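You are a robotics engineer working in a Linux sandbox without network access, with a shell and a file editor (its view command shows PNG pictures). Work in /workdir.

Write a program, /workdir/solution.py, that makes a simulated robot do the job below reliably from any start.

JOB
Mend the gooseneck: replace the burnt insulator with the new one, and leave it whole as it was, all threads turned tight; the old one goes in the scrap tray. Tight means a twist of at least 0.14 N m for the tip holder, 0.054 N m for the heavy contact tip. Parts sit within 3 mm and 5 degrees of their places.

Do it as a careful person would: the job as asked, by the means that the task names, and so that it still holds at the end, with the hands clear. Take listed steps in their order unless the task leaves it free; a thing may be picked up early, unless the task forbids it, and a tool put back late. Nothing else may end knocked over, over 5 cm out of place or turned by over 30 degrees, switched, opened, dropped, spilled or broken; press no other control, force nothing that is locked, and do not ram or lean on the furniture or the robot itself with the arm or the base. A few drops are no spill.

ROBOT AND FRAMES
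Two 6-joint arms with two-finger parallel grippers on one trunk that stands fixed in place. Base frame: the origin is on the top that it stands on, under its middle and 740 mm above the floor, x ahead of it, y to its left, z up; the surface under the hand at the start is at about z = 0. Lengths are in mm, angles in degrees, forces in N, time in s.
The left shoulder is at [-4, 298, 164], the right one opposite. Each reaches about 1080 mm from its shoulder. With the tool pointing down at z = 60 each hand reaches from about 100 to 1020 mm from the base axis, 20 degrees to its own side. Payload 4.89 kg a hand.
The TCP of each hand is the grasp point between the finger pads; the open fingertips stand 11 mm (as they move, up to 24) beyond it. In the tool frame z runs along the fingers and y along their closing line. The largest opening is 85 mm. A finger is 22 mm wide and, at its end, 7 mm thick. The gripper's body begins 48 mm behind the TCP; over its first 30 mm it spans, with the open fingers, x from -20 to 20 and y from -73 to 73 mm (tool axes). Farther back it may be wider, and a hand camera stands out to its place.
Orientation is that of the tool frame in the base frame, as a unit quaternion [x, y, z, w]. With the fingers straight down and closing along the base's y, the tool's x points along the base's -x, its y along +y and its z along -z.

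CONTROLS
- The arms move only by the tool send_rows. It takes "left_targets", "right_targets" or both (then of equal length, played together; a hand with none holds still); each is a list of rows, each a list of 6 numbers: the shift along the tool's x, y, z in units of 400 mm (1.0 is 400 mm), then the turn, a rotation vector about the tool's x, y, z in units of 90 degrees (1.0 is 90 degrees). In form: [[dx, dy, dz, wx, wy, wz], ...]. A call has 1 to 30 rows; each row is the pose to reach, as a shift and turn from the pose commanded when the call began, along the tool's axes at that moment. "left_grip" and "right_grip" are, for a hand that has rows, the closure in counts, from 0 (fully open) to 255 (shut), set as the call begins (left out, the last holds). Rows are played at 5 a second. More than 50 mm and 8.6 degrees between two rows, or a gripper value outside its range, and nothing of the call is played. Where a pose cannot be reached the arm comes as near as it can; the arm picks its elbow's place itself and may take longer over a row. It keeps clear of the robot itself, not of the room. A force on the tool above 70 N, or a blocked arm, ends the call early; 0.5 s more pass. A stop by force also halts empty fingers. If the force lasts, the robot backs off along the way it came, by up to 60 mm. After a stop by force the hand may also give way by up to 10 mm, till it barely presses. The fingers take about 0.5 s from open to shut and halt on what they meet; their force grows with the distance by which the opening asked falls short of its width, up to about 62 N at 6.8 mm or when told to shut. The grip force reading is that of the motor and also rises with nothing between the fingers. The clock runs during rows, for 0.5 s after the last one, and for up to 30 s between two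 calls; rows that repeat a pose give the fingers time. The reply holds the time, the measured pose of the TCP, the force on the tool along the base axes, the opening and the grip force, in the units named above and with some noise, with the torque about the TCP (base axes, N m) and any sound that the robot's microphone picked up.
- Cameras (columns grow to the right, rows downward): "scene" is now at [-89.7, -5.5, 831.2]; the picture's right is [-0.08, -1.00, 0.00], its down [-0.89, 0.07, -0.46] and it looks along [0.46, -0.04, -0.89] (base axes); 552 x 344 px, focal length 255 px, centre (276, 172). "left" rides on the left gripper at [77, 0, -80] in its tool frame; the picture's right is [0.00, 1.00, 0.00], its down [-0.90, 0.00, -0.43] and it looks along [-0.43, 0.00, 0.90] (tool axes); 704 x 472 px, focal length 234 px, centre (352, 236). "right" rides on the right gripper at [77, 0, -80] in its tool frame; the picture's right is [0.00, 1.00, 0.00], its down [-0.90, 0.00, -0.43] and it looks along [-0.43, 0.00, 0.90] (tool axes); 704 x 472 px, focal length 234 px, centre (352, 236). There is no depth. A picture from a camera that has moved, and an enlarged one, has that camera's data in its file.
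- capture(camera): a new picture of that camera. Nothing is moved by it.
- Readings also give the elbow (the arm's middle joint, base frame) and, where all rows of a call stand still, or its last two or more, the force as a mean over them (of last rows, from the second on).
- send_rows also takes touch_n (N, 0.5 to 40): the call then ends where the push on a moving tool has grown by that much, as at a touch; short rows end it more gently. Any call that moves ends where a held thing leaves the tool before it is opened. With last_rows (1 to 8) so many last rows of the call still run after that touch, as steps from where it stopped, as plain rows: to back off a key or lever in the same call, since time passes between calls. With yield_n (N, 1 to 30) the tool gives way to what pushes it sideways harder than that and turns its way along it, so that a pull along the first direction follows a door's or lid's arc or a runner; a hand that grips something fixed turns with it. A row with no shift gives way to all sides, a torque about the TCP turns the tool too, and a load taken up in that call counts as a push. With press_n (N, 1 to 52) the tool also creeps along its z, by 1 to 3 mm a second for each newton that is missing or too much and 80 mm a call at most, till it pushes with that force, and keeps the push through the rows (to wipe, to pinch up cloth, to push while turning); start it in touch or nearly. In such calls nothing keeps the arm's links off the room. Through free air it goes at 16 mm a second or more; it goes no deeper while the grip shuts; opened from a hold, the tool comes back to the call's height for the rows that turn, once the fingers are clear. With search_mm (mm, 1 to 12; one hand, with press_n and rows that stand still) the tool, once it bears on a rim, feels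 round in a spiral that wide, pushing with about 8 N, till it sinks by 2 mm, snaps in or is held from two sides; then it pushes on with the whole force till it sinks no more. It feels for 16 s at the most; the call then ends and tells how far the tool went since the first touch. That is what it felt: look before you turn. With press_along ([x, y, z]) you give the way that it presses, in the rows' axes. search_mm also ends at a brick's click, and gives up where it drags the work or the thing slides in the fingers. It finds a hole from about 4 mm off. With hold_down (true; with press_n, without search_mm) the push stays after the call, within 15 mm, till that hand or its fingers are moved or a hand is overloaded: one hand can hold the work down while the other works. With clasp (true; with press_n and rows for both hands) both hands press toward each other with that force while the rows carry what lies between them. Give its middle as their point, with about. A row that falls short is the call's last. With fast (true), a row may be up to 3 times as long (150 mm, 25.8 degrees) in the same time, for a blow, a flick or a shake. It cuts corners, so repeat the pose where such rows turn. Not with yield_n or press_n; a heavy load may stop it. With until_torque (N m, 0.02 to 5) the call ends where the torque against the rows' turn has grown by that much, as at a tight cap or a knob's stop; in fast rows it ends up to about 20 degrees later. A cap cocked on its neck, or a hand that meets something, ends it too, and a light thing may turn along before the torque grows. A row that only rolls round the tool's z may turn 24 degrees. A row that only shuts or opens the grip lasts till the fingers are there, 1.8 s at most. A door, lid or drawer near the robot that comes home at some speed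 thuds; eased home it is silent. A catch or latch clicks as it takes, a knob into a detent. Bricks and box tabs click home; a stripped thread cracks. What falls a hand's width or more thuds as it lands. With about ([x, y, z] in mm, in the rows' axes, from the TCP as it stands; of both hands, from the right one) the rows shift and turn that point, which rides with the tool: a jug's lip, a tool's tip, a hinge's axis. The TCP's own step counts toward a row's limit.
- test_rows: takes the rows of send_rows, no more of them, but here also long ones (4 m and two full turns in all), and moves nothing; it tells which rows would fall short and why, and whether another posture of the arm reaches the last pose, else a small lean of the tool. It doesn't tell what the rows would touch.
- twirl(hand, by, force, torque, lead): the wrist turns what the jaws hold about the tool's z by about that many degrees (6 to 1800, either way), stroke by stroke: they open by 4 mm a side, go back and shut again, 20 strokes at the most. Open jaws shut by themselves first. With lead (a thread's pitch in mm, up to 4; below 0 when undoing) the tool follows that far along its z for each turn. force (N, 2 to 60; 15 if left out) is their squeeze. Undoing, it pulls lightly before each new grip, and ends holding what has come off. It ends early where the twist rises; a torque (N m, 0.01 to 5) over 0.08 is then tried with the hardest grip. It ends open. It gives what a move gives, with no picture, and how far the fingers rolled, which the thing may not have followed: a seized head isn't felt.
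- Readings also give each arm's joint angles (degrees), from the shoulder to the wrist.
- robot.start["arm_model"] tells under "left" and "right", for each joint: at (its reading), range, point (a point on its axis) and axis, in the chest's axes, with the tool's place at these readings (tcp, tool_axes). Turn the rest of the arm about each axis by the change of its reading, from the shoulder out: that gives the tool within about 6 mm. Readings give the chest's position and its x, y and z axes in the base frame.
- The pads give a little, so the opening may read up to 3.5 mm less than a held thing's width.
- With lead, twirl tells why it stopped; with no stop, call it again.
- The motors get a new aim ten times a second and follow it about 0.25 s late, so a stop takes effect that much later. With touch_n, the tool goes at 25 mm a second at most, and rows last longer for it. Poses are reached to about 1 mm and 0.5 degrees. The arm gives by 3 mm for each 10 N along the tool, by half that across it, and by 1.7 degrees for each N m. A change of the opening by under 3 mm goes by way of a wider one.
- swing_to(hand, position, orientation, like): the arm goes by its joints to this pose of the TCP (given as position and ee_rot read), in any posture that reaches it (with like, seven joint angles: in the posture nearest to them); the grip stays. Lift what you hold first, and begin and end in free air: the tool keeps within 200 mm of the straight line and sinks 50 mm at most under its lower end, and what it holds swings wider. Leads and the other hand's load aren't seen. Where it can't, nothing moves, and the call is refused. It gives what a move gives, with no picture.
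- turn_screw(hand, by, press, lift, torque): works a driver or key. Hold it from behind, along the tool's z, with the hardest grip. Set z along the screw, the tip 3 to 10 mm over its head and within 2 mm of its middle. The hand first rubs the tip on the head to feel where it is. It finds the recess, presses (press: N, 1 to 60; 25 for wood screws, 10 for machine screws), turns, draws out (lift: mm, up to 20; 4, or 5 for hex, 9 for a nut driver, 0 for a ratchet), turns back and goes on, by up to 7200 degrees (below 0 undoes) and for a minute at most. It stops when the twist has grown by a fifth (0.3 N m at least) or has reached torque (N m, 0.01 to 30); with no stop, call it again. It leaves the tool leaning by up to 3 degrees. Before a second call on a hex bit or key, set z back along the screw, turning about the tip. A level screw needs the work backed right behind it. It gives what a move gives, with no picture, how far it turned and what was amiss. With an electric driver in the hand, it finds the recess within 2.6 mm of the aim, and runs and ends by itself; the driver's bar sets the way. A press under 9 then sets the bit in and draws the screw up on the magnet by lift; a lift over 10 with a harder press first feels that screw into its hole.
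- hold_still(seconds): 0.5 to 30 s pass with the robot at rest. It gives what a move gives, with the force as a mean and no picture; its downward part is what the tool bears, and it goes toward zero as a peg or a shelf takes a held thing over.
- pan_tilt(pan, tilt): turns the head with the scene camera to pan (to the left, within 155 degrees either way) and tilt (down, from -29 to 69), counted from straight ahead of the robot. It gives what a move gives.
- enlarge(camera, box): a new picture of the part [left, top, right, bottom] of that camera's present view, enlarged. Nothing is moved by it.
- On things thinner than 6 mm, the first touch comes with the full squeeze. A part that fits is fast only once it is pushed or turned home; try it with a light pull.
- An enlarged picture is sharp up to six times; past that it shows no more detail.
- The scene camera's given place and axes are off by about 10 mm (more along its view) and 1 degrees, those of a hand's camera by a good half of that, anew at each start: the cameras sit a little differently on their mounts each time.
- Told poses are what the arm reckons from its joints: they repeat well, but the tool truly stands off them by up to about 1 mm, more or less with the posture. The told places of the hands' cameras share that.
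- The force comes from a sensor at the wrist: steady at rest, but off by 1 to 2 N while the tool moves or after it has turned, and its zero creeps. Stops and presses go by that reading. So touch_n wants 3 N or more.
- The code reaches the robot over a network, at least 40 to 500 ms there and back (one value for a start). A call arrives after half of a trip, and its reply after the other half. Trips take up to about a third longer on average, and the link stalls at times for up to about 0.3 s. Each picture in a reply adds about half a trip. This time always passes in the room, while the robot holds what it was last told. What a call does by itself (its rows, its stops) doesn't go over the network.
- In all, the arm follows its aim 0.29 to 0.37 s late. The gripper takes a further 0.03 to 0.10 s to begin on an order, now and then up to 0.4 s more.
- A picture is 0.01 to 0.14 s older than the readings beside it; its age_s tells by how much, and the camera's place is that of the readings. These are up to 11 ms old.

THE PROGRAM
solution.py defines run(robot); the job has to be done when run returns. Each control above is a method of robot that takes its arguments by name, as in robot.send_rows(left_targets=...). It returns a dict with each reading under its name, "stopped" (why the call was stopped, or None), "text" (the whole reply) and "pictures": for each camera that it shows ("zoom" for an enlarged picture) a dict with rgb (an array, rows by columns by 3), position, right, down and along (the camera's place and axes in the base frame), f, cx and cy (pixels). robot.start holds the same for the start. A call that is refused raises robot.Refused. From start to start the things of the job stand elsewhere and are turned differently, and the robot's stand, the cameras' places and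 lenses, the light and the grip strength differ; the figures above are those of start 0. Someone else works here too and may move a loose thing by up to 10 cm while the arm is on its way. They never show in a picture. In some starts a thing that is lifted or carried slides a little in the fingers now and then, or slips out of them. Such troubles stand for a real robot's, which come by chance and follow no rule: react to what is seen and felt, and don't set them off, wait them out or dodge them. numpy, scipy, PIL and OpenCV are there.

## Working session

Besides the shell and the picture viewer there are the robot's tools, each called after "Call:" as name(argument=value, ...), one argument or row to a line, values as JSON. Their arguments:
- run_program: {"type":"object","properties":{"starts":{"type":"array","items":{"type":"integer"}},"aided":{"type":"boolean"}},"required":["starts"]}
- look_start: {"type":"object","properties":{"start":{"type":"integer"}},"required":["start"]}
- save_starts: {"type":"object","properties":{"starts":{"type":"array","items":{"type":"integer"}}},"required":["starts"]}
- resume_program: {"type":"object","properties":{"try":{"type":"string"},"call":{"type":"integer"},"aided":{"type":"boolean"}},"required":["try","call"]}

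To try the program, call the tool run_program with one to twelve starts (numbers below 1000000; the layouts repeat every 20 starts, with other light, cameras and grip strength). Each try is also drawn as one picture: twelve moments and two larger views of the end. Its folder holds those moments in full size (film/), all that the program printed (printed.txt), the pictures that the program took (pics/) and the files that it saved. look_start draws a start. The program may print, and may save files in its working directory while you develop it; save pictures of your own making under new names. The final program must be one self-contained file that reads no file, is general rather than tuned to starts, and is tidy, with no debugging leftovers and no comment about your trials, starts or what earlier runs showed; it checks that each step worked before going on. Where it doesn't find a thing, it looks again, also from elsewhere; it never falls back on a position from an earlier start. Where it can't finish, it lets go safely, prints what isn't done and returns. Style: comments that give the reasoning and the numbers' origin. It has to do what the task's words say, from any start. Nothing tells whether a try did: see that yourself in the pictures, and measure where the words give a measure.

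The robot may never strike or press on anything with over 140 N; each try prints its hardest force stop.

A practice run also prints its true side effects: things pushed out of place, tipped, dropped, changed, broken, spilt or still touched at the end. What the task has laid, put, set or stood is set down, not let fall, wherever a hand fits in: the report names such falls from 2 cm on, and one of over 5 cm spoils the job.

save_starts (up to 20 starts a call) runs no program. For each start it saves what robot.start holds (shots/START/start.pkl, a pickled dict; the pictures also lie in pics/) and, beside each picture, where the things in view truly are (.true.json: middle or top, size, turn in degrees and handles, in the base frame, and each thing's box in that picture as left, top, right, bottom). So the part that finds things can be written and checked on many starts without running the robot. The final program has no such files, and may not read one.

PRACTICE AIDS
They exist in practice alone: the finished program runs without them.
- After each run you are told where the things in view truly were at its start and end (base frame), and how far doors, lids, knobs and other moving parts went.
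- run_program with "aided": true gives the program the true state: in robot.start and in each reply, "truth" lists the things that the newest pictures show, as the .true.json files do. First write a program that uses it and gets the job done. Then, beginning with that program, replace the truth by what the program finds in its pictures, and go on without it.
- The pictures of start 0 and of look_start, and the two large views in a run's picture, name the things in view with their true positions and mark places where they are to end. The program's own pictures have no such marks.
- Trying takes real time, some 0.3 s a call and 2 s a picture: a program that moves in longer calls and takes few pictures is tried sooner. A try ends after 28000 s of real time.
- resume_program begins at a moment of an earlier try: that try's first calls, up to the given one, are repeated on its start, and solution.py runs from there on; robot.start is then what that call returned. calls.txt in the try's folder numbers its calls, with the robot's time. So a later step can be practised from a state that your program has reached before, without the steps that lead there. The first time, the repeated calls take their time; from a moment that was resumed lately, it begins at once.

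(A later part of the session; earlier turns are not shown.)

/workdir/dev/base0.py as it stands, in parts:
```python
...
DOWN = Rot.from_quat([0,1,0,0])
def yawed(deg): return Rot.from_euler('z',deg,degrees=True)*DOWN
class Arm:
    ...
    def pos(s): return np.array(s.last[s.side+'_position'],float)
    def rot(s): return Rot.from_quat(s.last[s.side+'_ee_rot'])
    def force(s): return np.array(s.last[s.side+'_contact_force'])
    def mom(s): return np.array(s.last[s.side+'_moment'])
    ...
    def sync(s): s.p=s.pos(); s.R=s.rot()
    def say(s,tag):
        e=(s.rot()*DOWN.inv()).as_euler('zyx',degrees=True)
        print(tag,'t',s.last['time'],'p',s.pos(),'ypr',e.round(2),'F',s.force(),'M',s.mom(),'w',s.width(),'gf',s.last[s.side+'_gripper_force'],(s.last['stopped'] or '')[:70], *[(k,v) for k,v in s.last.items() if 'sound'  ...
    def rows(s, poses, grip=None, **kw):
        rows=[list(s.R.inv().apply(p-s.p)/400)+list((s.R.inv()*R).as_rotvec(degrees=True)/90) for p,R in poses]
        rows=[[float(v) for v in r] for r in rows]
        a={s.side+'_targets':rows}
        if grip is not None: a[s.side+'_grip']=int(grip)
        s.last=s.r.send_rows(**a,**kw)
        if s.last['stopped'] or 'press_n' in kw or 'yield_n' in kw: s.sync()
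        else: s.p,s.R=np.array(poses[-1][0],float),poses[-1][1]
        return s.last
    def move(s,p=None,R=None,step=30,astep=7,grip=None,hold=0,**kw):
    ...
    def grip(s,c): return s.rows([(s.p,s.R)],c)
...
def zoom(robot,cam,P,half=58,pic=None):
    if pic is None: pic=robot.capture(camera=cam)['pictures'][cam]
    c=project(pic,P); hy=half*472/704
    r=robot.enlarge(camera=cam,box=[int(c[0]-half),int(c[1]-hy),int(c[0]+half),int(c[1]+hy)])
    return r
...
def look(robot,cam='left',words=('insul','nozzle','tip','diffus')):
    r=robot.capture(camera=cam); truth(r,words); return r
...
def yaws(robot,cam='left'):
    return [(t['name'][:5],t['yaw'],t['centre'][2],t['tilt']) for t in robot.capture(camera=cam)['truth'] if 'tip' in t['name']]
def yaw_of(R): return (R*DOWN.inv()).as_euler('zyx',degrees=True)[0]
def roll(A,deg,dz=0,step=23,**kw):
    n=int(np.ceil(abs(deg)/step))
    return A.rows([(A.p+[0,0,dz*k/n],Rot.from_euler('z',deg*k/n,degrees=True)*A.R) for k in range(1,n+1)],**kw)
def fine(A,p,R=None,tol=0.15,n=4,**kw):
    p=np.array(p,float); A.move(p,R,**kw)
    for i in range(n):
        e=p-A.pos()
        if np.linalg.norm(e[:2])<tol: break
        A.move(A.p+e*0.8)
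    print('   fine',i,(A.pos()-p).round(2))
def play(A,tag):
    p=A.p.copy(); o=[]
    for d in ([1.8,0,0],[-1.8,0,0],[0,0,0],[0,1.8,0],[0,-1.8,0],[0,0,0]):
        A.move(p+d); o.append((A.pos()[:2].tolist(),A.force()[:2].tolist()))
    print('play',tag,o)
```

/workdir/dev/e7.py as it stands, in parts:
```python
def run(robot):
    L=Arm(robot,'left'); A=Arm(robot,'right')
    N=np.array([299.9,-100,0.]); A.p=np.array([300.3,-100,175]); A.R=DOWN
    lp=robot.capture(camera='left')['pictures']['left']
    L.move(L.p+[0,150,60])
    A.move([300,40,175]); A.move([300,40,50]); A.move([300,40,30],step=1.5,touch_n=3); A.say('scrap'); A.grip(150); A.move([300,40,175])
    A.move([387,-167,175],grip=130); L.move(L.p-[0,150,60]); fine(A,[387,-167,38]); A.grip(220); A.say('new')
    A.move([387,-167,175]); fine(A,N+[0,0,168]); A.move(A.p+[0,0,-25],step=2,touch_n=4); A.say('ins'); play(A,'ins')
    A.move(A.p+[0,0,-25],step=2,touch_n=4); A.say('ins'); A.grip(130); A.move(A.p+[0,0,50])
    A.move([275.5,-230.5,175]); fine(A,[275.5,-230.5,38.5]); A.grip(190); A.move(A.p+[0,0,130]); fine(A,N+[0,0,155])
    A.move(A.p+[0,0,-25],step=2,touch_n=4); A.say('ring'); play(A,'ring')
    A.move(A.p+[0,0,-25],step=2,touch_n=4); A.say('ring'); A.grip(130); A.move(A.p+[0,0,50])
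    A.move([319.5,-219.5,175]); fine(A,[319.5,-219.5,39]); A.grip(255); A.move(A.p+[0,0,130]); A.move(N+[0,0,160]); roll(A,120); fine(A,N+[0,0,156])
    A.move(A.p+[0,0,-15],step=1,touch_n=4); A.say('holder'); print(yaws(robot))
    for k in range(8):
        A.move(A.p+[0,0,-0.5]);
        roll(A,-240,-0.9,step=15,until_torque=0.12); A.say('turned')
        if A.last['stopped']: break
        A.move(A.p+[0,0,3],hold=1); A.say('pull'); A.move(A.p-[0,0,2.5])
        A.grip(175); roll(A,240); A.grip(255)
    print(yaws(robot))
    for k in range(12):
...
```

Call:
resume_program(
  try="007_start0",
  call=124,
  aided=true,
)

```text
start 0: the program ran to its end; ended at 565 s after 203 calls; force stops 4, the hardest at 87 N; side effects: neck burnt was dropped, not set down; picture: runs/008_start0/film.png
truly, at the start (base frame, mm): new insulator middle [387.0, -167.0, 16.0], turned -149.0 degrees; nozzle seat ring middle [300.0, -100.0, 101.0], turned -90.0 degrees; heavy contact tip middle [300.0, -100.0, 159.0], turned -90.0 degrees; long nozzle middle [300.0, -100.0, 142.0], turned -90.0 degrees; burnt insulator middle [300.0, -100.0, 101.0], turned -90.0 degrees; neck scrap top [300.0, 40.0, 4.0], turned -90.0 degrees; leaflet middle [593.0, -201.0, 133.0], turned -98.0 degrees; knurled nut middle [500.0, 195.0, 8.0], turned -90.0 degrees; rubber spacer middle [445.0, 195.0, 6.0], turned -90.0 degrees; scrap tray middle [300.0, 40.0, 13.0], turned -90.0 degrees
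truly, at the end (base frame, mm): new insulator middle [408.0, -163.0, 16.0], turned -151.0 degrees; nozzle seat ring middle [300.0, -101.0, 90.0], turned -90.0 degrees; gas diffuser middle [342.0, -228.0, 23.0], turned -21.0 degrees; tip holder middle [214.0, -33.0, 9.0], turned -40.0 degrees; heavy contact tip middle [233.0, -49.0, 6.0], turned -40.0 degrees; long nozzle middle [301.0, -100.0, 140.0], turned -86.0 degrees; burnt insulator middle [300.0, 40.0, 20.0], turned -90.0 degrees; neck scrap top [300.0, 40.0, 4.0], turned -90.0 degrees; scrap tray middle [300.0, 40.0, 13.0], turned -90.0 degrees; parts board middle [325.0, -250.0, 7.0], turned -90.0 degrees; rubber spacer middle [445.0, 195.0, 6.0], turned -90.0 degrees; fan guard middle [315.0, 275.0, 9.0], turned -90.0 degrees; knurled nut middle [500.0, 195.0, 8.0], turned -90.0 degrees; rubber spacer middle [445.0, 250.0, 6.0], turned -90.0 degrees; leaflet middle [593.0, -201.0, 133.0], turned -98.0 degrees; knurled nut middle [500.0, 250.0, 8.0], turned -90.0 degrees
506.8 p [300.2 -99.8 140.2] ypr [-0.23 -0.11 -0.  ] F [0.2 0.1 0. ] M [-0.02  0.01  0.  ] w 12.1 gf 0.1 
   fine 3 [-0.4 -0.2  0.2]
   fine 3 [ 0.4 -0.1 -0.5]
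noz t 537.1 p [ 300.6 -100.3  182.1] ypr [-0.23 -0.11 -0.  ] F [ 0.1 -0.4 -1.2] M [ 0.06  0.01 -0.01] w 28.1 gf 60.9 
play noz [([301.3, -100.1], [-0.2, 0.0]), ([298.3, -100.0], [-0.7, -0.2]), ([300.2, -100.0], [-0.5, 0.5]), ([300.4, -97.9], [-0.5, 0.0]), ([299.9, -101.9], [-0.5, 0.1]), ([300.3, -99.8], [-0.8, -0.1])]
noz t 547.7 p [300.3 -99.9 161.7] ypr [-0.23 -0.23 -0.  ] F [ 1.5  0.7 -5.1] M [0.02 0.01 0.  ] w 28.1 gf 60.5 stopped in row 12 (right hand): the force on the tool changed by as mu
push t 548.9 p [300.5 -99.9 162.9] ypr [-0.23 -0.11 -0.  ] F [-0.3 -0.6  3.1] M [-0.04  0.09  0.  ] w 28.1 gf 61.3 
push t 550.1 p [ 300.6 -100.   160.9] ypr [-0.23 -0.11 -0.  ] F [ 0.2 -1.   3.5] M [ 0.    0.13 -0.01] w 28.1 gf 61.1 
push t 551.3 p [ 300.2 -100.   159.1] ypr [-0.23 -0.34 -0.  ] F [ 1.5 -0.7  3.2] M [-0.1   0.07 -0.01] w 28.1 gf 60.9 
push t 552.4 p [300.5 -99.9 157.1] ypr [-0.23 -0.23 -0.  ] F [ 0.4 -0.8  2.9] M [-0.05  0.13  0.01] w 28.1 gf 61.1 
push t 553.6 p [300.4 -99.9 156.4] ypr [-0.23 -0.34 -0.12] F [ 1.6 -1.4  6.4] M [-0.07  0.08  0.01] w 28.1 gf 60.7 
push t 554.8 p [300.6 -99.8 155.5] ypr [-0.23 -0.34 -0.12] F [ 0.6 -2.3 10. ] M [-0.04  0.07 -0.01] w 28.1 gf 61.1 
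push t 556.0 p [ 300.4 -100.1  154.6] ypr [-0.23 -0.34 -0.12] F [-0.1 -2.9 13.5] M [-0.05  0.08 -0.01] w 28.1 gf 61.5 
push t 557.2 p [300.5 -99.9 152.1] ypr [-0.23 -0.34 -0.12] F [ 0.6 -2.8 11.4] M [-0.08  0.13  0.  ] w 28.1 gf 61.2 
push t 558.3 p [300.6 -99.9 150. ] ypr [-0.23 -0.34 -0.12] F [ 0.  -3.2 11.2] M [-0.07  0.09  0.01] w 28.1 gf 60.9  ('heard', 'snap')
push t 559.5 p [300.6 -99.9 148.3] ypr [-0.23 -0.34 -0.12] F [ 0.  -3.  11.2] M [-0.06  0.08 -0.01] w 28.1 gf 60.7 
   T new insulator [408.0, -163.0, 16.0] [28.0, 28.0, 32.0] yaw -151.0 tilt 0 [0.0, 32.0] {}
   T nozzle seat ring [300.0, -101.0, 90.0] [31.0, 31.0, 10.0] yaw -90.0 tilt 0 [85.0, 95.0] {}
   T gas diffuser [342.0, -228.0, 23.0] [20.0, 20.0, 19.0] yaw -21.0 tilt 0 [13.0, 32.0] {}
   T tip holder [214.0, -33.0, 9.0] [18.0, 20.0, 34.0] yaw -40.0 tilt 95 [-2.0, 19.0] {}
   T heavy contact tip [233.0, -49.0, 6.0] [11.0, 13.0, 31.0] yaw -40.0 tilt 95 [-1.0, 13.0] {}
   T long nozzle [301.0, -100.0, 140.0] [28.0, 28.0, 72.0] yaw -86.0 tilt 0 [104.0, 176.0] {}
   T burnt insulator [300.0, 40.0, 20.0] [28.0, 28.0, 32.0] yaw -90.0 tilt 0 [4.0, 36.0] {}
```

```bash
cd /workdir; cat runs/008_start0/printed.txt | head -48| cut -c1-250
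```

```text
scrap t 225.7 p [299.6  38.9 119.7] ypr [-0.11  0.   -0.  ] F [ 0.2  0.  -0.2] M [0.01 0.02 0.  ] w 20.7 gf 36.6 
   fine 3 [ 0.  -0.3  0.2]
new t 245.8 p [ 386.9 -167.5   37.4] ypr [ 2.51 -0.22 -4.58] F [-0.3 -0.4 -0.4] M [ 0.05 -0.05  0.01] w 28.1 gf 48.7 
   fine 3 [0.  0.1 0.6]
ins t 257.8 p [300.  -99.7 143.5] ypr [ 2.53  0.13 -4.7 ] F [0.1 0.7 0.1] M [-0.09  0.01  0.  ] w 28.1 gf 48.3 
play ins [([301.5, -99.8], [-0.1, 0.1]), ([297.7, -99.3], [0.1, -0.2]), ([299.9, -99.5], [-0.1, -0.3]), ([299.7, -97.7], [0.0, 0.0]), ([299.8, -101.6], [-0.4, 0.4]), ([299.7, -99.5], [0.0, 0.2])]
ins t 267.4 p [299.6 -99.8 132.8] ypr [ 2.53  0.13 -4.7 ] F [-0.1  0.   1. ] M [ 0.01 -0.04  0.01] w 27.7 gf 48.5 stopped in row 8 (right hand): the force on the tool changed by as muc
   fine 3 [-0.4  0.9 -0.6]
   fine 3 [-0.1  1.   0.2]
ring t 292.8 p [299.8 -99.2 130. ] ypr [ 2.53  0.13 -4.7 ] F [-0.5  0.   0.1] M [ 0.02 -0.07  0.02] w 31.2 gf 53.2 
play ring [([301.6, -99.3], [-0.6, 0.3]), ([298.2, -98.9], [0.2, 0.4]), ([300.0, -99.1], [-0.2, 0.0]), ([300.2, -98.0], [-0.9, 0.1]), ([299.8, -101.3], [-0.2, 0.6]), ([299.9, -99.0], [-0.1, 0.3])]
ring t 303.1 p [299.9 -98.9 110.2] ypr [ 2.53  0.13 -4.7 ] F [-0.1  0.5  0.6] M [-0.05 -0.02  0.01] w 31.2 gf 52.9 stopped in row 13 (right hand): the force on the tool changed by as mu
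   fine 3 [-0.3 -0.3  0. ]
   fine 3 [1.  0.3 0.2]
holder t 329.9 p [300.1 -99.8 155.2] ypr [122.3   -4.45   2.39] F [ 0.2 -0.2  0. ] M [ 0.03  0.02 -0.01] w 17.6 gf 61.2 stopped in row 4 (right hand): the force on the tool changed by as muc
[('tip h', 32.0, 144.0, 5), ('heavy', 32.0, 169.0, 5)]
turned t 337.5 p [301.2 -99.9 155.1] ypr [-117.77    4.41    2.43] F [ 0.  -0.1  8.7] M [ 0.08 -0.82  0.03] w 17.6 gf 61.6 
pull t 338.9 p [ 300.1 -100.2  156.9] ypr [-117.78    4.57    2.47] F [-3.5  0.1  4.2] M [ 0.15 -0.7   0.02] w 17.6 gf 61.8 
turned t 352.4 p [ 300.1 -100.1  153.3] ypr [-117.78    4.43    2.68] F [-3.8  0.7  5. ] M [ 0.04 -0.76  0.  ] w 0.0 gf 50.3 
pull t 353.9 p [ 300.  -100.2  156.4] ypr [-117.63    4.44    2.68] F [-4.   0.4  4.9] M [ 0.07 -0.79  0.  ] w 0.0 gf 49.9 
turned t 366.4 p [ 300.1 -100.   151.8] ypr [-117.63    4.59    2.72] F [-3.6  0.   5. ] M [ 0.11 -0.73  0.01] w 0.0 gf 50.3 
pull t 367.8 p [ 300.1 -100.1  154.9] ypr [-117.47    4.64    2.55] F [-4.  -0.2  5. ] M [ 0.15 -0.78 -0.01] w 0.0 gf 50.1 
turned t 381.1 p [ 300.4 -100.1  151.4] ypr [-117.52    4.57    2.46] F [-3.8  0.6  4.9] M [ 0.06 -0.74  0.02] w 0.0 gf 50.0 
pull t 382.5 p [ 300.5 -100.   154.6] ypr [-117.52    4.57    2.46] F [-3.5  0.   5. ] M [ 0.14 -0.71  0.01] w 0.0 gf 49.4 
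turned t 395.5 p [300.5 -99.9 150.3] ypr [-117.48    4.66    2.81] F [-3.8  0.6  5.5] M [ 0.05 -0.76  0.  ] w 0.0 gf 49.8 
pull t 396.8 p [ 300.3 -100.   153.6] ypr [-117.38    4.66    2.8 ] F [-3.1  0.4  5.2] M [ 0.08 -0.66  0.01] w 0.0 gf 50.0 
turned t 409.8 p [300.8 -99.9 150.2] ypr [-117.62    4.38    2.58] F [-2.9  1.1  7.6] M [-0.05 -0.68  0.02] w 0.0 gf 50.3 
pull t 411.1 p [ 300.6 -100.1  152.1] ypr [-117.63    4.53    2.62] F [-3.6  0.6  5. ] M [ 0.05 -0.73 -0.01] w 0.0 gf 49.8 
turned t 425.0 p [ 300.7 -100.   149.9] ypr [-117.77    4.61    2.31] F [-3.2  0.5  8.6] M [ 0.1  -0.78  0.04] w 0.0 gf 50.0 
pull t 426.4 p [ 300.5 -100.1  151.2] ypr [-117.51    4.55    2.2 ] F [-4.   0.4  4.9] M [ 0.08 -0.78  0.01] w 0.0 gf 49.7 
turned t 440.4 p [300.8 -99.7 150.1] ypr [-117.78    4.27    2.64] F [-3.7  0.5 12. ] M [ 0.08 -0.69  0.04] w 0.0 gf 50.0 
pull t 441.7 p [300.3 -99.9 150.7] ypr [-117.62    4.28    2.64] F [-2.9  0.1  5. ] M [ 0.1  -0.63 -0.01] w 0.0 gf 49.8 
[('tip h', -40.0, 9.0, 95), ('heavy', -40.0, 6.0, 95)]
tight t 451.0 p [ 298.  -101.2  148. ] ypr [121.19  -4.06   2.06] F [-7.5 -3.5  1.9] M [-0.18  0.12  0.22] w 8.6 gf 62.0 
tight t 452.1 p [ 297.9 -101.1  148.2] ypr [118.92  -4.33   1.7 ] F [-7.2 -3.8  2.4] M [-0.11  0.14  0.15] w 8.6 gf 62.0 
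tight t 453.5 p [ 295.2 -101.9  149.7] ypr [117.36  -3.43   1.  ] F [0.7 0.  0. ] M [-0.01  0.1  -0.01] w 0.0 gf 49.7 stopped in row 1 (right hand): the force on the tool passed its limit 
tight t 454.7 p [ 294.9 -102.1  149.7] ypr [115.54  -3.38   0.85] F [-0.1  0.2  0.3] M [-0.04  0.   -0.01] w 0.0 gf 49.7 
tight t 455.9 p [ 294.9 -102.   149.7] ypr [113.53  -3.39   0.79] F [0.3 0.  0. ] M [-0.02  0.06  0.  ] w 0.0 gf 49.4 
tight t 457.1 p [ 294.9 -102.   149.7] ypr [111.21  -3.44   0.56] F [-0.1 -0.3  0.5] M [ 0.02 -0.01  0.  ] w 0.0 gf 50.1 
tight t 458.3 p [ 294.9 -102.   149.7] ypr [109.49  -3.45   0.51] F [ 0.7 -0.1  0.5] M [ 0.    0.09 -0.01] w 0.0 gf 49.5 
tight t 459.5 p [ 294.9 -102.   149.7] ypr [107.35  -3.55   0.38] F [-0.1  0.3  0.4] M [-0.07 -0.01 -0.01] w 0.0 gf 49.8 
tight t 460.8 p [ 294.9 -101.9  149.7] ypr [105.38  -3.56   0.32] F [0.1 0.5 0.2] M [-0.08  0.   -0.01] w 0.0 gf 49.5 
tight t 461.9 p [ 294.9 -101.9  149.7] ypr [103.49  -3.58   0.1 ] F [0.8 0.1 0.2] M [-0.01  0.1   0.  ] w 0.0 gf 49.6 
tight t 463.1 p [ 294.9 -101.9  149.7] ypr [101.45  -3.58   0.03] F [-0.1  0.1  0.5] M [-0.02 -0.03 -0.01] w 0.0 gf 49.9 
tight t 464.3 p [ 294.9 -101.9  149.7] ypr [99.42 -3.51 -0.12] F [ 0.4 -0.3  0.7] M [ 0.04  0.05 -0.02] w 0.0 gf 49.7 
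[('tip h', -40.0, 9.0, 95), ('heavy', -40.0, 6.0, 95)]
   fine 3 [ 0.5  0.4 -0.1]
   fine 3 [ 0.2  0.4 -0.1]
```

```bash
cd /workdir; sed -n 125,134p runs/008_start0/calls.txt; ls runs/008_start0/film
```

```text
125 219.3 s capture
126 220.5 s send_rows
127 222.5 s send_rows
128 224.1 s send_rows
129 225.7 s send_rows
130 227.1 s send_rows
131 229.1 s send_rows
132 230.4 s send_rows
133 231.9 s send_rows
134 235.0 s send_rows
00_99s.png
01_118s.png
02_141s.png
03_169s.png
04_201s.png
05_236s.png
06_264s.png
07_310s.png
08_366s.png
09_432s.png
10_507s.png
11_565s.png
```

View /workdir/runs/008_start0/film.png

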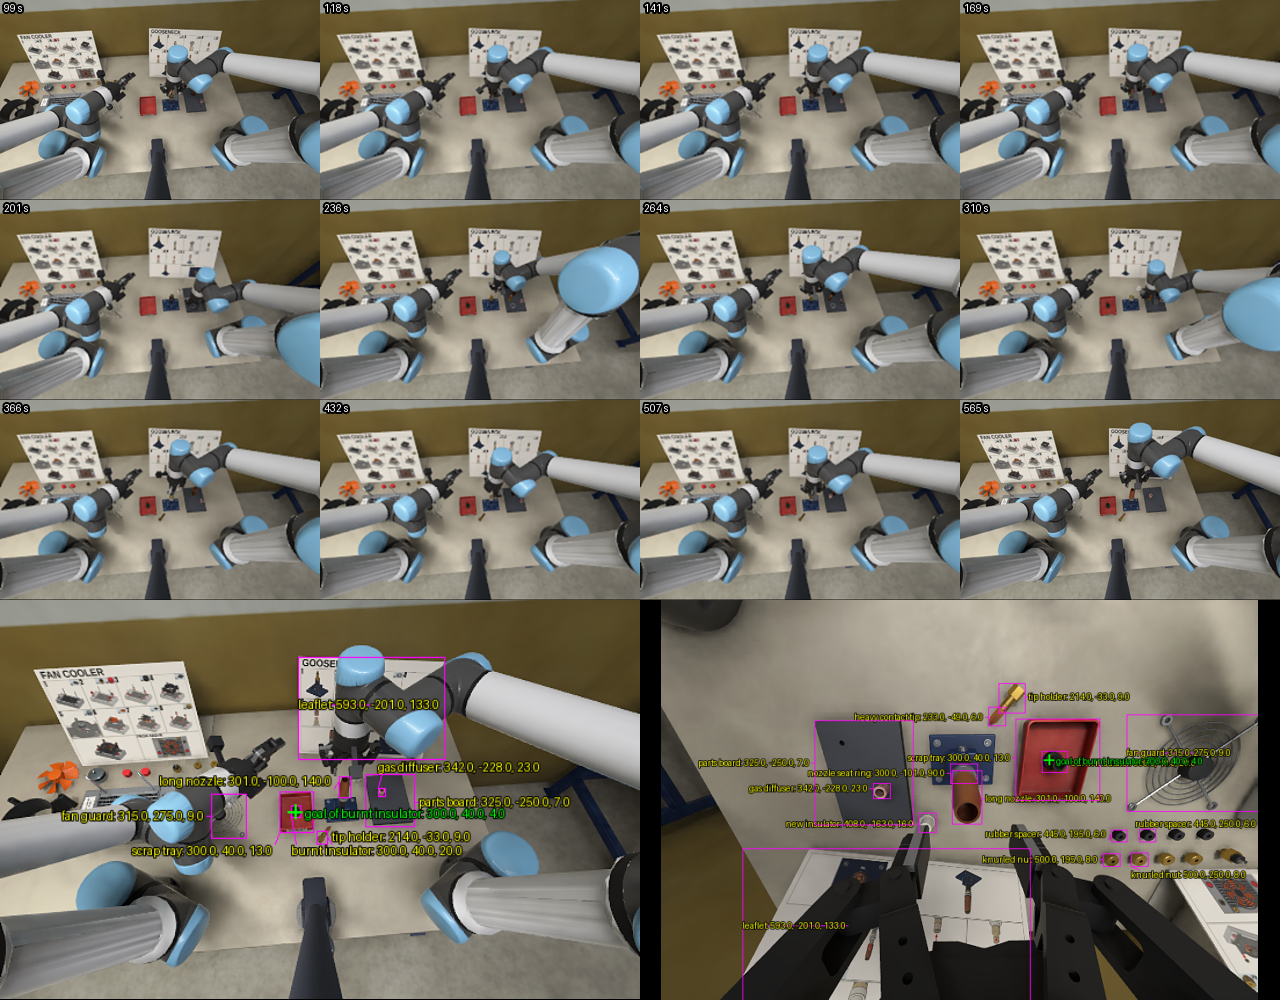

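```bash
cd /workdir; cat > dev/e8.py <<'EOF'
def ex(r): print({k:v for k,v in r.items() if not k.startswith(('left_','right_','text','truth','chest','head','pictures'))})
def run(robot):
    L=Arm(robot,'left'); A=Arm(robot,'right')
    N=np.array([299.9,-100,0.]); A.p=np.array([300.3,-100,175]); A.R=DOWN
    L.move(L.p+[0,150,60]); L.say('L'); ex(L.last)
    A.move([300,40,175]); A.say('a'); ex(A.last); A.move([300,40,60]);  A.say('a'); ex(A.last)
    A.rows([(A.p,A.R)]); A.say('zero'); ex(A.last)
    A.sync(); A.move([300,-100,200],DOWN)
    r=robot.swing_to(hand='left',position=[400,400,400],orientation=[0,1,0,0]); ex(r)
    print(robot.test_rows(right_targets=[[0,0,0,0,0,1.0],[0,0,0,0,0,1.9],[0,0,0,0,0,2.5],[-3,0,0,0,0,0]]))
    print(robot.test_rows(right_targets=[[0,0,0,0,0,1.0]]))
    A.move([300,-100,180])
    for d in [0.2]*8+[-0.2]*8:
        A.move(A.p+[d,d,0]); print(A.p.round(2),A.pos())
    for i in range(4):
        A.last=robot.hold_still(seconds=1); print(A.pos())
EOF
cat dev/base0.py dev/e8.py > solution.py
```

```text
(no output)
```

Call:
resume_program(
  try="007_start0",
  call=124,
  aided=true,
)

```text
start 0: the program ran to its end; ended at 259 s after 29 calls; force stops 0; side effects: neck burnt is still touched; picture: runs/009_start0/film.png
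truly, at the start (base frame, mm): new insulator middle [387.0, -167.0, 16.0], turned -149.0 degrees; nozzle seat ring middle [300.0, -100.0, 101.0], turned -90.0 degrees; heavy contact tip middle [300.0, -100.0, 159.0], turned -90.0 degrees; long nozzle middle [300.0, -100.0, 142.0], turned -90.0 degrees; burnt insulator middle [300.0, -100.0, 101.0], turned -90.0 degrees; neck scrap top [300.0, 40.0, 4.0], turned -90.0 degrees; leaflet middle [593.0, -201.0, 133.0], turned -98.0 degrees; knurled nut middle [500.0, 195.0, 8.0], turned -90.0 degrees; rubber spacer middle [445.0, 195.0, 6.0], turned -90.0 degrees; scrap tray middle [300.0, 40.0, 13.0], turned -90.0 degrees
truly, at the end (base frame, mm): new insulator middle [387.0, -167.0, 16.0], turned -149.0 degrees; nozzle seat ring middle [275.0, -231.0, 18.0], turned -90.0 degrees; gas diffuser middle [300.0, -290.0, 23.0], turned -90.0 degrees; tip holder middle [319.0, -220.0, 30.0], turned -90.0 degrees; heavy contact tip middle [319.0, -220.0, 56.0], turned -90.0 degrees; long nozzle middle [360.0, -250.0, 49.0], turned -86.0 degrees; burnt insulator middle [300.0, -100.0, 158.0], turned -90.0 degrees; neck scrap top [300.0, 40.0, 4.0], turned -90.0 degrees; scrap tray middle [300.0, 40.0, 13.0], turned -90.0 degrees; parts board middle [325.0, -250.0, 7.0], turned -90.0 degrees; leaflet middle [593.0, -201.0, 133.0], turned -98.0 degrees; rubber spacer middle [445.0, 195.0, 6.0], turned -90.0 degrees; knurled nut middle [500.0, 195.0, 8.0], turned -90.0 degrees; thermo sensor middle [490.0, 425.0, 18.0], turned -90.0 degrees; rubber spacer middle [445.0, 360.0, 6.0], turned -90.0 degrees; knurled nut middle [500.0, 360.0, 8.0], turned -90.0 degrees
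r', 'centre': [319.0, -220.0, 30.0], 'size': [18.0, 20.0, 34.0], 'yaw': -90.0, 'tilt': 0, 'foot_top_z': [13.0, 47.0]}, {'name': 'heavy contact tip', 'centre': [319.0, -220.0, 56.0], 'size': [11.0, 13.0, 31.0], 'yaw': -90.0, 'tilt': 0, 'foot_top_z': [40.0, 71.0]}, {'name': 'long nozzle', 'centre': [360.0, -250.0, 49.0], 'size': [28.0, 28.0, 72.0], 'yaw': -86.0, 'tilt': 0, 'foot_top_z': [13.0, 85.0]}, {'name': 'burnt insulator', 'centre': [300.0, -100.0, 178.0], 'size': [28.0, 28.0, 32.0], 'yaw': -90.0, 'tilt': 0, 'foot_top_z': [162.0, 194.0]}, {'name': 'neck scrap', 'top': [300.0, 40.0, 4.0], 'size': [94.0, 114.0], 'yaw': -90.0}, {'name': 'scrap tray', 'centre': [300.0, 40.0, 13.0], 'size': [100.0, 120.0, 25.0], 'yaw': -90.0, 'tilt': 0, 'foot_top_z': [0.0, 25.0]}, {'name': 'parts board', 'centre': [325.0, -250.0, 7.0], 'size': [120.0, 170.0, 13.0], 'yaw': -90.0, 'tilt': 0, 'foot_top_z': [0.0, 13.0]}, {'name': 'leaflet', 'centre': [593.0, -201.0, 133.0], 'size': [420.0, 193.0, 265.0], 'yaw': -98.0, 'tilt': 0, 'foot_top_z': [0.0, 265.0]}, {'name': 'rubber spacer', 'centre': [445.0, 195.0, 6.0], 'size': [20.0, 20.0, 12.0], 'yaw': -90.0, 'tilt': 0, 'foot_top_z': [0.0, 12.0]}, {'name': 'thermo sensor', 'centre': [490.0, 425.0, 18.0], 'size': [23.0, 27.0, 35.0], 'yaw': -90.0, 'tilt': 0, 'foot_top_z': [0.0, 35.0]}, {'name': 'rubber spacer', 'centre': [445.0, 360.0, 6.0], 'size': [20.0, 20.0, 12.0], 'yaw': -90.0, 'tilt': 0, 'foot_top_z': [0.0, 12.0]}, {'name': 'knurled nut', 'centre': [500.0, 195.0, 8.0], 'size': [24.0, 24.0, 16.0], 'yaw': -90.0, 'tilt': 0, 'foot_top_z': [0.0, 16.0]}, {'name': 'knurled nut', 'centre': [500.0, 360.0, 8.0], 'size': [24.0, 24.0, 16.0], 'yaw': -90.0, 'tilt': 0, 'foot_top_z': [0.0, 16.0]}], 'pictures': {}}
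[300.2 -99.8 180. ] [ 299.8 -100.4  180.7]
[300.4 -99.6 180. ] [ 299.8 -100.4  180.6]
[300.6 -99.4 180. ] [ 300.7 -100.4  180.5]
[300.8 -99.2 180. ] [300.9 -99.7 180.6]
[301. -99. 180.] [300.9 -99.7 180.6]
[301.2 -98.8 180. ] [300.9 -99.7 180.6]
[301.4 -98.6 180. ] [300.9 -99.7 180.6]
[301.6 -98.4 180. ] [301.8 -98.5 180.5]
[301.4 -98.6 180. ] [300.9 -99.4 180.4]
[301.2 -98.8 180. ] [300.9 -99.3 180.4]
[301. -99. 180.] [300.9 -99.3 180.4]
[300.8 -99.2 180. ] [300.9 -99.3 180.4]
[300.6 -99.4 180. ] [300.9 -99.3 180.4]
[300.4 -99.6 180. ] [ 300.6 -100.6  180.5]
[300.2 -99.8 180. ] [ 299.6 -100.3  180.1]
[ 300. -100.  180.] [ 299.6 -100.3  180.2]
[ 299.6 -100.3  180.2]
[ 299.6 -100.3  180.2]
[ 299.6 -100.3  180.2]
[ 299.6 -100.3  180.2]
```

```bash
cd /workdir; cat runs/009_start0/printed.txt | head -10| cut -c1-700
```

```text
L t 220.0 p [324.9 116.4 253. ] ypr [-178.7   -48.9   -48.03] F [0.1 0.9 3.2] M [ 0.12  0.2  -0.12] w 85.0 gf 0.1 stopped in row 1 (left hand): the arm was blocked (arm near the robot'
{'stopped': "stopped in row 1 (left hand): the arm was blocked (arm near the robot's body); the commanded pose is now the measured one", 'time': 220.0, "left joints allow a turn about the tool's z of": [40.0, -300.0], 'stops so far': 1, 'stopped in row 1 (left hand)': "the arm was blocked (arm near the robot's body); the commanded pose is now the measured one"}
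a t 222.0 p [299.1  39.8 174.3] ypr [-0.11  0.   -0.  ] F [0.2 0.2 0.1] M [-0.01  0.01  0.01] w 20.7 gf 36.7 
{'stopped': None, 'time': 222.0, "right joints allow a turn about the tool's z of": [120.0, -220.0], 'stops so far': 1}
a t 223.6 p [299.3  39.9 117.9] ypr [-0.11  0.   -0.  ] F [-0.3  0.3  0. ] M [-0.03 -0.06  0.01] w 20.7 gf 36.2 
{'stopped': None, 'time': 223.6, 'right hand out of reach, approached as far as the arm can': 'row 3 (row 3: the arm would meet the other arm; short by 30.0 mm and 0.0 degrees)', "right joints allow a turn about the tool's z of": [120.0, 0.0], 'stops so far': 1}
zero t 224.7 p [299.3  39.9 118. ] ypr [-0.11  0.   -0.  ] F [-0.4  0.1  0.2] M [ 0.   -0.06  0.01] w 20.7 gf 36.6 
{'stopped': None, 'time': 224.7, "right joints allow a turn about the tool's z of": [120.0, 0.0], 'stops so far': 1}
{'stopped': None, 'time': 230.6, 'stops so far': 1}
{'stopped': None, 'text': 'right hand would fall short: row 2, 3, 4 (row 2: joint 6 at its end (1 is at the shoulder); short by 1.0 mm and 29.0 degrees; no clear posture reaches the last pose from here)', 'right hand would fall short': 'row 2, 3, 4 (row 2: joint 6 at its end (1 is at the shoulder); short by 1.0 mm and 29.0 degrees; no clear posture reaches the last pose from here)', 'truth': [{'name': 'new insulator', 'centre': [387.0, -167.0, 16.0], 'size': [28.0, 28.0, 32.0], 'yaw': -149.0, 'tilt': 0, 'foot_top_z': [0.0, 32.0]}, {'name': 'nozzle seat ring', 'centre': [275.0, -231.0, 18.0], 'size': [31.0, 31.0, 10.0], 'yaw': -90.0, 'tilt': 0, 'foot_top_z': [13.0, 23.0]}, {'name': 'gas diffu
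```

```bash
cd /workdir; python3 - <<'EOF'
s=open('dev/base0.py').read()
s=s.replace("""        if s.last['stopped'] or 'press_n' in kw or 'yield_n' in kw: s.sync()
""","""        st=s.last['stopped']
        if any('out of reach' in k for k in s.last) or (st and 'measured one' in st): raise RuntimeError(s.last['text'])
        if st:
            d=poses[-1][0]-s.p
            if 'until_torque' in kw:
                s.p=np.array([s.p[0],s.p[1],s.pos()[2]]); s.R=yawed(yaw_of(s.rot())); print(st)
            else: s.p=s.p+d*((s.pos()-s.p)@d)/(d@d)
        elif 'press_n' in kw or 'yield_n' in kw: s.sync()
""")
open('dev/base0.py','w').write(s)
s=open('dev/e7.py').read()
s=s.replace("L.move(L.p+[0,150,60])","robot.swing_to(hand='left',position=[350,330,330],orientation=[0,1,0,0])").replace(" L.move(L.p-[0,150,60]);","").replace("yaws(robot)","yaws(robot,'right')")
s=s.replace("    lp=robot.capture(camera='left')['pictures']['left']\n","")
open('dev/e7.py','w').write(s)
EOF
sed -i 's/tol=0.15,n=4/tol=0.45,n=3/' dev/base0.py
cat dev/base0.py dev/e7.py > solution.py
```

```text
(no output)
```

Call:
resume_program(
  try="007_start0",
  call=124,
  aided=true,
)

```text
start 0: the program crashed; ended at 374 s after 85 calls; force stops 0; side effects: neck holder is still touched; picture: runs/010_start0/film.png
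truly, at the start (base frame, mm): new insulator middle [387.0, -167.0, 16.0], turned -149.0 degrees; nozzle seat ring middle [300.0, -100.0, 101.0], turned -90.0 degrees; heavy contact tip middle [300.0, -100.0, 159.0], turned -90.0 degrees; long nozzle middle [300.0, -100.0, 142.0], turned -90.0 degrees; burnt insulator middle [300.0, -100.0, 101.0], turned -90.0 degrees; neck scrap top [300.0, 40.0, 4.0], turned -90.0 degrees; leaflet middle [593.0, -201.0, 133.0], turned -98.0 degrees; knurled nut middle [500.0, 195.0, 8.0], turned -90.0 degrees; rubber spacer middle [445.0, 195.0, 6.0], turned -90.0 degrees; scrap tray middle [300.0, 40.0, 13.0], turned -90.0 degrees
truly, at the end (base frame, mm): new insulator middle [300.0, -101.0, 101.0], turned -150.0 degrees; nozzle seat ring middle [299.0, -101.0, 101.0], turned -90.0 degrees; gas diffuser middle [300.0, -290.0, 23.0], turned -90.0 degrees; tip holder middle [300.0, -100.0, 134.0], turned 22.0 degrees; heavy contact tip middle [300.0, -100.0, 159.0], turned 22.0 degrees; long nozzle middle [360.0, -250.0, 49.0], turned -86.0 degrees; burnt insulator middle [300.0, 40.0, 20.0], turned -90.0 degrees; neck scrap top [300.0, 40.0, 4.0], turned -90.0 degrees; scrap tray middle [300.0, 40.0, 13.0], turned -90.0 degrees; parts board middle [325.0, -250.0, 7.0], turned -90.0 degrees; leaflet middle [593.0, -201.0, 133.0], turned -98.0 degrees; fan guard middle [315.0, 275.0, 9.0], turned -90.0 degrees; rubber spacer middle [445.0, 305.0, 6.0], turned -90.0 degrees; rubber spacer middle [445.0, 250.0, 6.0], turned -90.0 degrees; knurled nut middle [500.0, 305.0, 8.0], turned -90.0 degrees; knurled nut middle [500.0, 360.0, 8.0], turned -90.0 degrees
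9 
pull t 333.2 p [ 299.7 -100.1  145.5] ypr [-119.84   -0.16   -0.04] F [-2.9  1.6 -3.9] M [ 0.08 -0.75  0.01] w 17.6 gf 62.3 
turned t 345.7 p [ 299.7 -100.1  145. ] ypr [-120.25   -0.06   -0.1 ] F [-3.6  0.3  9. ] M [ 0.11 -0.65  0.05] w 17.6 gf 61.4 
pull t 347.1 p [ 299.7 -100.1  145. ] ypr [-120.25   -0.06   -0.1 ] F [-2.6  1.1 -0.5] M [ 0.11 -0.68  0.02] w 17.6 gf 61.9 
turned t 360.7 p [ 299.7 -100.1  144.1] ypr [-119.9    -0.02   -0.26] F [-4.4  0.2  7.4] M [ 0.13 -0.72  0.05] w 17.6 gf 61.0 
pull t 362.1 p [ 299.7 -100.1  144.1] ypr [-119.74   -0.02   -0.26] F [-2.9  0.8 -1.4] M [ 0.15 -0.71  0.02] w 17.6 gf 61.0 
Traceback (most recent call last):
  File "solution.py", line 110, in run
    roll(A,-240,-0.9,step=15,until_torque=0.12); A.say('turned')
    ~~~~^^^^^^^^^^^^^^^^^^^^^^^^^^^^^^^^^^^^^^^
  File "solution.py", line 82, in roll
    return A.rows([(A.p+[0,0,dz*k/n],Rot.from_euler('z',deg*k/n,degrees=True)*A.R) for k in range(1,n+1)],**kw)
           ~~~~~~^^^^^^^^^^^^^^^^^^^^^^^^^^^^^^^^^^^^^^^^^^^^^^^^^^^^^^^^^^^^^^^^^^^^^^^^^^^^^^^^^^^^^^^^^^^^^^
  File "solution.py", line 26, in rows
    if any('out of reach' in k for k in s.last) or (st and 'measured one' in st): raise RuntimeError(s.last['text'])
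                                                                                  ^^^^^^^^^^^^^^^^^^^^^^^^^^^^^^^^^^
RuntimeError: time: 373.4
left_position: [350.3, 329.9, 329.9]
left_ee_rot: [0.001, 1.0, -0.002, -0.001]
left_contact_force: [0.1, 0.2, 0.2]
left_moment: [-0.05, 0.01, 0.02]
left_gripper_width: 85.0
left_gripper_force: 0.0
left_joint angles: [-9.1, -30.7, 0.0, 114.4, 83.7, 89.9, -9.2]
left_elbow: [-153.0, 379.0, 529.9]
right_position: [299.7, -99.8, 143.3]
right_ee_rot: [0.073, 0.997, 0.0, 0.001]
right_contact_force: [-1.9, 0.3, 3.6]
right_moment: [0.02, -0.29, -0.1]
right_gripper_width: 17.6
right_gripper_force: 61.5
right_joint angles: [33.6, -8.2, 0.0, 128.8, 120.6, 90.1, 42.0]
right_elbow: [5.8, -447.9, 585.0]
right joints allow a turn about the tool's z of: [130.0, -210.0]
chest position: [-0.1, -0.2, 164.0]
chest axes: [[1.0, 0.0, 0.0], [0.0, 1.0, 0.0], [0.0, 0.0, 1.0]]
head pan, tilt: [-4.4, 62.6]
stopped in row 11 (right hand): the torque grew by the amount asked; the commanded pose is now the measured one
```

```bash
cd /workdir; cat runs/010_start0/printed.txt | grep -v fine| head -38| cut -c1-230 | sed 's/(right hand): the force on the tool//'
```

```text
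scrap t 228.8 p [298.9  39.9  42.6] ypr [-0.11  0.   -0.  ] F [-0.7  0.1  0.4] M [ 0.01 -0.1   0.  ] w 20.7 gf 35.8 stopped in row 8  changed by as muc
new t 241.8 p [ 386.6 -166.    37.7] ypr [-0.11  0.   -0.  ] F [-0.6 -0.2  0.3] M [ 0.04 -0.07  0.  ] w 20.7 gf 48.2 
ins t 252.6 p [299.8 -99.8 142.9] ypr [-0.11  0.11  0.  ] F [-0.2  0.  -0.2] M [ 0.   -0.03  0.02] w 20.7 gf 48.1 
play ins [([300.2, -99.9], [-3.6, 0.1]), ([299.0, -99.7], [3.4, -0.2]), ([299.8, -99.8], [-0.2, 0.1]), ([299.8, -99.2], [-1.0, -4.6]), ([299.7, -100.8], [0.4, 4.1]), ([299.8, -99.8], [0.3, 0.4])]
ins t 263.1 p [299.8 -99.8 122.9] ypr [-0.11  0.   -0.  ] F [0.  0.3 0.5] M [-0.03 -0.03  0.  ] w 20.7 gf 48.3 stopped in row 13  changed by as mu
ring t 281.1 p [ 299.9 -100.   130.6] ypr [-0.11  0.   -0.  ] F [0.3 0.3 0.1] M [-0.04  0.04  0.03] w 30.8 gf 50.8 
play ring [([301.9, -100.1], [-0.2, 0.5]), ([298.9, -100.2], [1.5, 0.0]), ([300.0, -100.1], [-0.7, 0.1]), ([300.2, -98.5], [0.0, 0.0]), ([299.9, -101.8], [0.9, 3.1]), ([299.8, -100.7], [-0.3, 0.3])]
ring t 290.6 p [ 299.8 -100.7  121.5] ypr [-0.11  0.   -0.  ] F [0.2 0.5 0.7] M [-0.06  0.01  0.01] w 30.8 gf 50.4 stopped in row 7  changed by as muc
holder t 311.6 p [ 299.6 -100.1  147.5] ypr [119.74  -0.1   -0.06] F [-0.2 -0.2  0. ] M [0.02 0.06 0.  ] w 17.6 gf 61.8 stopped in row 10  changed by as mu
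[('tip h', 30.0, 138.0, 0), ('heavy', 30.0, 164.0, 0)]
turned t 317.5 p [ 299.7 -100.1  146.6] ypr [-120.      0.06    0.1 ] F [-3.4  0.3  5.4] M [ 0.12 -0.65  0.04] w 17.6 gf 61.6 
pull t 318.9 p [ 299.7 -100.1  146.6] ypr [-119.9     0.06    0.1 ] F [-2.6  1.1 -4. ] M [ 0.14 -0.71  0.  ] w 17.6 gf 61.3 
turned t 331.8 p [ 299.8 -100.1  145.5] ypr [-119.9    -0.21   -0.14] F [-3.9  0.6  5.2] M [ 0.08 -0.7   0.05] w 17.6 gf 61.9 
pull t 333.2 p [ 299.7 -100.1  145.5] ypr [-119.84   -0.16   -0.04] F [-2.9  1.6 -3.9] M [ 0.08 -0.75  0.01] w 17.6 gf 62.3 
turned t 345.7 p [ 299.7 -100.1  145. ] ypr [-120.25   -0.06   -0.1 ] F [-3.6  0.3  9. ] M [ 0.11 -0.65  0.05] w 17.6 gf 61.4 
pull t 347.1 p [ 299.7 -100.1  145. ] ypr [-120.25   -0.06   -0.1 ] F [-2.6  1.1 -0.5] M [ 0.11 -0.68  0.02] w 17.6 gf 61.9 
turned t 360.7 p [ 299.7 -100.1  144.1] ypr [-119.9    -0.02   -0.26] F [-4.4  0.2  7.4] M [ 0.13 -0.72  0.05] w 17.6 gf 61.0 
pull t 362.1 p [ 299.7 -100.1  144.1] ypr [-119.74   -0.02   -0.26] F [-2.9  0.8 -1.4] M [ 0.15 -0.71  0.02] w 17.6 gf 61.0 
Traceback (most recent call last):
  File "solution.py", line 110, in run
    roll(A,-240,-0.9,step=15,until_torque=0.12); A.say('turned')
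    ~~~~^^^^^^^^^^^^^^^^^^^^^^^^^^^^^^^^^^^^^^^
  File "solution.py", line 82, in roll
    return A.rows([(A.p+[0,0,dz*k/n],Rot.from_euler('z',deg*k/n,degrees=True)*A.R) for k in range(1,n+1)],**kw)
           ~~~~~~^^^^^^^^^^^^^^^^^^^^^^^^^^^^^^^^^^^^^^^^^^^^^^^^^^^^^^^^^^^^^^^^^^^^^^^^^^^^^^^^^^^^^^^^^^^^^^
  File "solution.py", line 26, in rows
    if any('out of reach' in k for k in s.last) or (st and 'measured one' in st): raise RuntimeError(s.last['text'])
                                                                                  ^^^^^^^^^^^^^^^^^^^^^^^^^^^^^^^^^^
RuntimeError: time: 373.4
left_position: [350.3, 329.9, 329.9]
left_ee_rot: [0.001, 1.0, -0.002, -0.001]
left_contact_force: [0.1, 0.2, 0.2]
left_moment: [-0.05, 0.01, 0.02]
left_gripper_width: 85.0
```

```bash
cd /workdir; tail -1 runs/010_start0/calls.txt; sed -i "s/(st and 'measured one' in st)/(st and 'measured one' in st and 'torque grew' not in st)/" dev/base0.py
cat > dev/e9.py <<'EOF'
def run(robot):
    L=Arm(robot,'left'); A=Arm(robot,'right')
    N=np.array([299.9,-100,0.]); A.R=yawed(yaw_of(A.R))
    for k in range(12):
        roll(A,-2); A.say('tight')
        if A.mom()[2]>0.3: break
    print(yaws(robot,'right')); y=yaw_of(A.rot())
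    A.grip(170); A.move(N+[0,0,177]); A.grip(255); A.say('tip')
    for k in range(8):
        roll(A,-1); A.say('tiptight')
        if A.mom()[2]>0.15: break
    print(yaws(robot,'right'))
    A.grip(150); A.move(N+[0,0,220]); A.move([300.3,-289.8,220],DOWN); fine(A,[300.3,-289.8,39.6]); A.grip(220); A.move(A.p+[0,0,180]); fine(A,N+[0,0,210])
    zoom(robot,'right',N+[0,0,185])
    A.move(A.p+[0,0,-45],step=2,touch_n=4); A.say('diff'); play(A,'diff')
    A.move(A.p+[0,0,-25],step=2,touch_n=4); A.say('diff'); A.grip(130); A.move(A.p+[0,0,80])
    A.move([360,-250,230]); fine(A,[360,-250,58]); A.grip(255); A.move(A.p+[0,0,180]); fine(A,N+[0,0,230])
    zoom(robot,'right',N+[0,0,215],150)
    A.move(A.p+[0,0,-56],step=2,touch_n=4); A.say('noz'); play(A,'noz')
    A.move(A.p+[0,0,-45],step=2,touch_n=4); A.say('noz')
    for k in range(15):
        A.move(A.p+[0,0,-2]); A.say('push')
        if A.force()[2]>30: break
    A.move(A.pos()); A.grip(100); A.move(A.p+[0,0,80]); look(robot,'right')
EOF
cat dev/base0.py dev/e9.py > solution.py
```

```text
209 373.4 s send_rows
```

Call:
resume_program(
  try="010_start0",
  call=209,
  aided=true,
)

```text
start 0: the program ran to its end; ended at 472 s after 68 calls; force stops 0; side effects: none; picture: runs/011_start0/film.png
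truly, at the start (base frame, mm): new insulator middle [387.0, -167.0, 16.0], turned -149.0 degrees; nozzle seat ring middle [300.0, -100.0, 101.0], turned -90.0 degrees; heavy contact tip middle [300.0, -100.0, 159.0], turned -90.0 degrees; long nozzle middle [300.0, -100.0, 142.0], turned -90.0 degrees; burnt insulator middle [300.0, -100.0, 101.0], turned -90.0 degrees; neck scrap top [300.0, 40.0, 4.0], turned -90.0 degrees; leaflet middle [593.0, -201.0, 133.0], turned -98.0 degrees; knurled nut middle [500.0, 195.0, 8.0], turned -90.0 degrees; rubber spacer middle [445.0, 195.0, 6.0], turned -90.0 degrees; scrap tray middle [300.0, 40.0, 13.0], turned -90.0 degrees
truly, at the end (base frame, mm): new insulator middle [300.0, -100.0, 101.0], turned -133.0 degrees; nozzle seat ring middle [300.0, -100.0, 101.0], turned -91.0 degrees; gas diffuser middle [341.0, -228.0, 23.0], turned -51.0 degrees; tip holder middle [300.0, -100.0, 134.0], turned 13.0 degrees; heavy contact tip middle [300.0, -100.0, 159.0], turned 13.0 degrees; long nozzle middle [301.0, -100.0, 142.0], turned -86.0 degrees; burnt insulator middle [300.0, 40.0, 20.0], turned -90.0 degrees; neck scrap top [300.0, 40.0, 4.0], turned -90.0 degrees; scrap tray middle [300.0, 40.0, 13.0], turned -90.0 degrees; parts board middle [325.0, -250.0, 7.0], turned -90.0 degrees; fan guard middle [315.0, 275.0, 9.0], turned -90.0 degrees; leaflet middle [593.0, -201.0, 133.0], turned -98.0 degrees; rubber spacer middle [445.0, 305.0, 6.0], turned -90.0 degrees; rubber spacer middle [445.0, 360.0, 6.0], turned -90.0 degrees; rubber spacer middle [445.0, 250.0, 6.0], turned -90.0 degrees; knurled nut middle [500.0, 305.0, 8.0], turned -90.0 degrees
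9.9 p [ 299.9 -100.1  162.2] ypr [ 1.6  -0.   -0.11] F [ 1.6  0.4 -4.7] M [0.09 0.09 0.  ] w 28.1 gf 61.3 stopped in row 9 (right hand): the force on the tool changed by as muc
push t 451.1 p [ 299.9 -100.   162.5] ypr [ 1.6  -0.   -0.23] F [-0.2 -0.3  2.1] M [-0.04  0.13 -0.02] w 28.1 gf 61.8 
push t 452.3 p [300.  -99.7 161.7] ypr [ 1.6  -0.   -0.23] F [-0.5 -0.8  4.7] M [ 0.    0.12 -0.01] w 28.1 gf 61.6 
push t 453.4 p [ 300.3 -100.   158.9] ypr [ 1.6  -0.   -0.23] F [-0.7 -0.7  3.6] M [-0.03  0.09 -0.02] w 28.1 gf 61.8 
push t 454.6 p [300.1 -99.9 157.5] ypr [ 1.6  -0.   -0.23] F [-1.2 -1.3  5.4] M [ 0.01  0.08 -0.01] w 28.1 gf 61.8 
push t 455.8 p [300.2 -99.9 156.9] ypr [ 1.6   0.11 -0.23] F [-1.6 -1.7  8.4] M [-0.03  0.15  0.  ] w 28.1 gf 62.1 
push t 456.9 p [300.1 -99.9 156. ] ypr [ 1.6   0.11 -0.23] F [-2.6 -2.2 12.4] M [-0.06  0.17  0.  ] w 28.1 gf 61.9 
push t 458.1 p [300.3 -99.7 155.4] ypr [ 1.6   0.11 -0.35] F [-3.3 -2.7 15.5] M [-0.07  0.19 -0.01] w 28.1 gf 61.7 
push t 459.3 p [300.2 -99.9 152.7] ypr [ 1.6   0.11 -0.23] F [-2.7 -1.9 12.2] M [-0.1   0.11  0.  ] w 28.1 gf 61.9 
push t 460.5 p [ 300.2 -100.   151.1] ypr [ 1.6  -0.   -0.23] F [-3.2 -2.5 14.5] M [-0.08  0.14  0.  ] w 28.1 gf 61.5  ('heard', 'snap')
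push t 461.8 p [ 300.2 -100.   151. ] ypr [ 1.6  -0.   -0.23] F [-4.4 -3.3 19.2] M [-0.11  0.16  0.01] w 28.1 gf 61.5 
push t 463.0 p [ 300.2 -100.   151. ] ypr [ 1.6  -0.   -0.23] F [-5.7 -4.6 24.9] M [-0.08  0.19  0.01] w 28.1 gf 61.5 
push t 464.1 p [ 300.2 -100.   150.9] ypr [ 1.6  -0.12 -0.23] F [-6.8 -5.7 29.5] M [-0.06  0.21 -0.03] w 28.1 gf 61.6 
push t 465.3 p [300.6 -99.9 149.1] ypr [ 1.49 -0.23 -0.11] F [-6.4 -5.6 29.7] M [-0.13  0.16 -0.07] w 28.1 gf 61.8 
push t 466.5 p [300.8 -99.8 147.7] ypr [ 1.49 -0.35 -0.22] F [-3.6 -6.1 30.1] M [-0.08  0.15 -0.08] w 28.1 gf 61.0 
   T new insulator [300.0, -100.0, 101.0] [28.0, 28.0, 32.0] yaw -133.0 tilt 0 [85.0, 117.0] {}
   T nozzle seat ring [300.0, -100.0, 101.0] [31.0, 31.0, 10.0] yaw -91.0 tilt 0 [96.0, 106.0] {}
   T gas diffuser [341.0, -228.0, 23.0] [20.0, 20.0, 19.0] yaw -51.0 tilt 0 [13.0, 32.0] {}
   T tip holder [300.0, -100.0, 134.0] [18.0, 20.0, 34.0] yaw 13.0 tilt 0 [117.0, 151.0] {}
   T heavy contact tip [300.0, -100.0, 159.0] [11.0, 13.0, 31.0] yaw 13.0 tilt 0 [144.0, 175.0] {}
   T long nozzle [301.0, -100.0, 142.0] [28.0, 28.0, 72.0] yaw -86.0 tilt 0 [106.0, 178.0] {}
   T burnt insulator [300.0, 40.0, 20.0] [28.0, 28.0, 32.0] yaw -90.0 tilt 0 [4.0, 36.0] {}
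```

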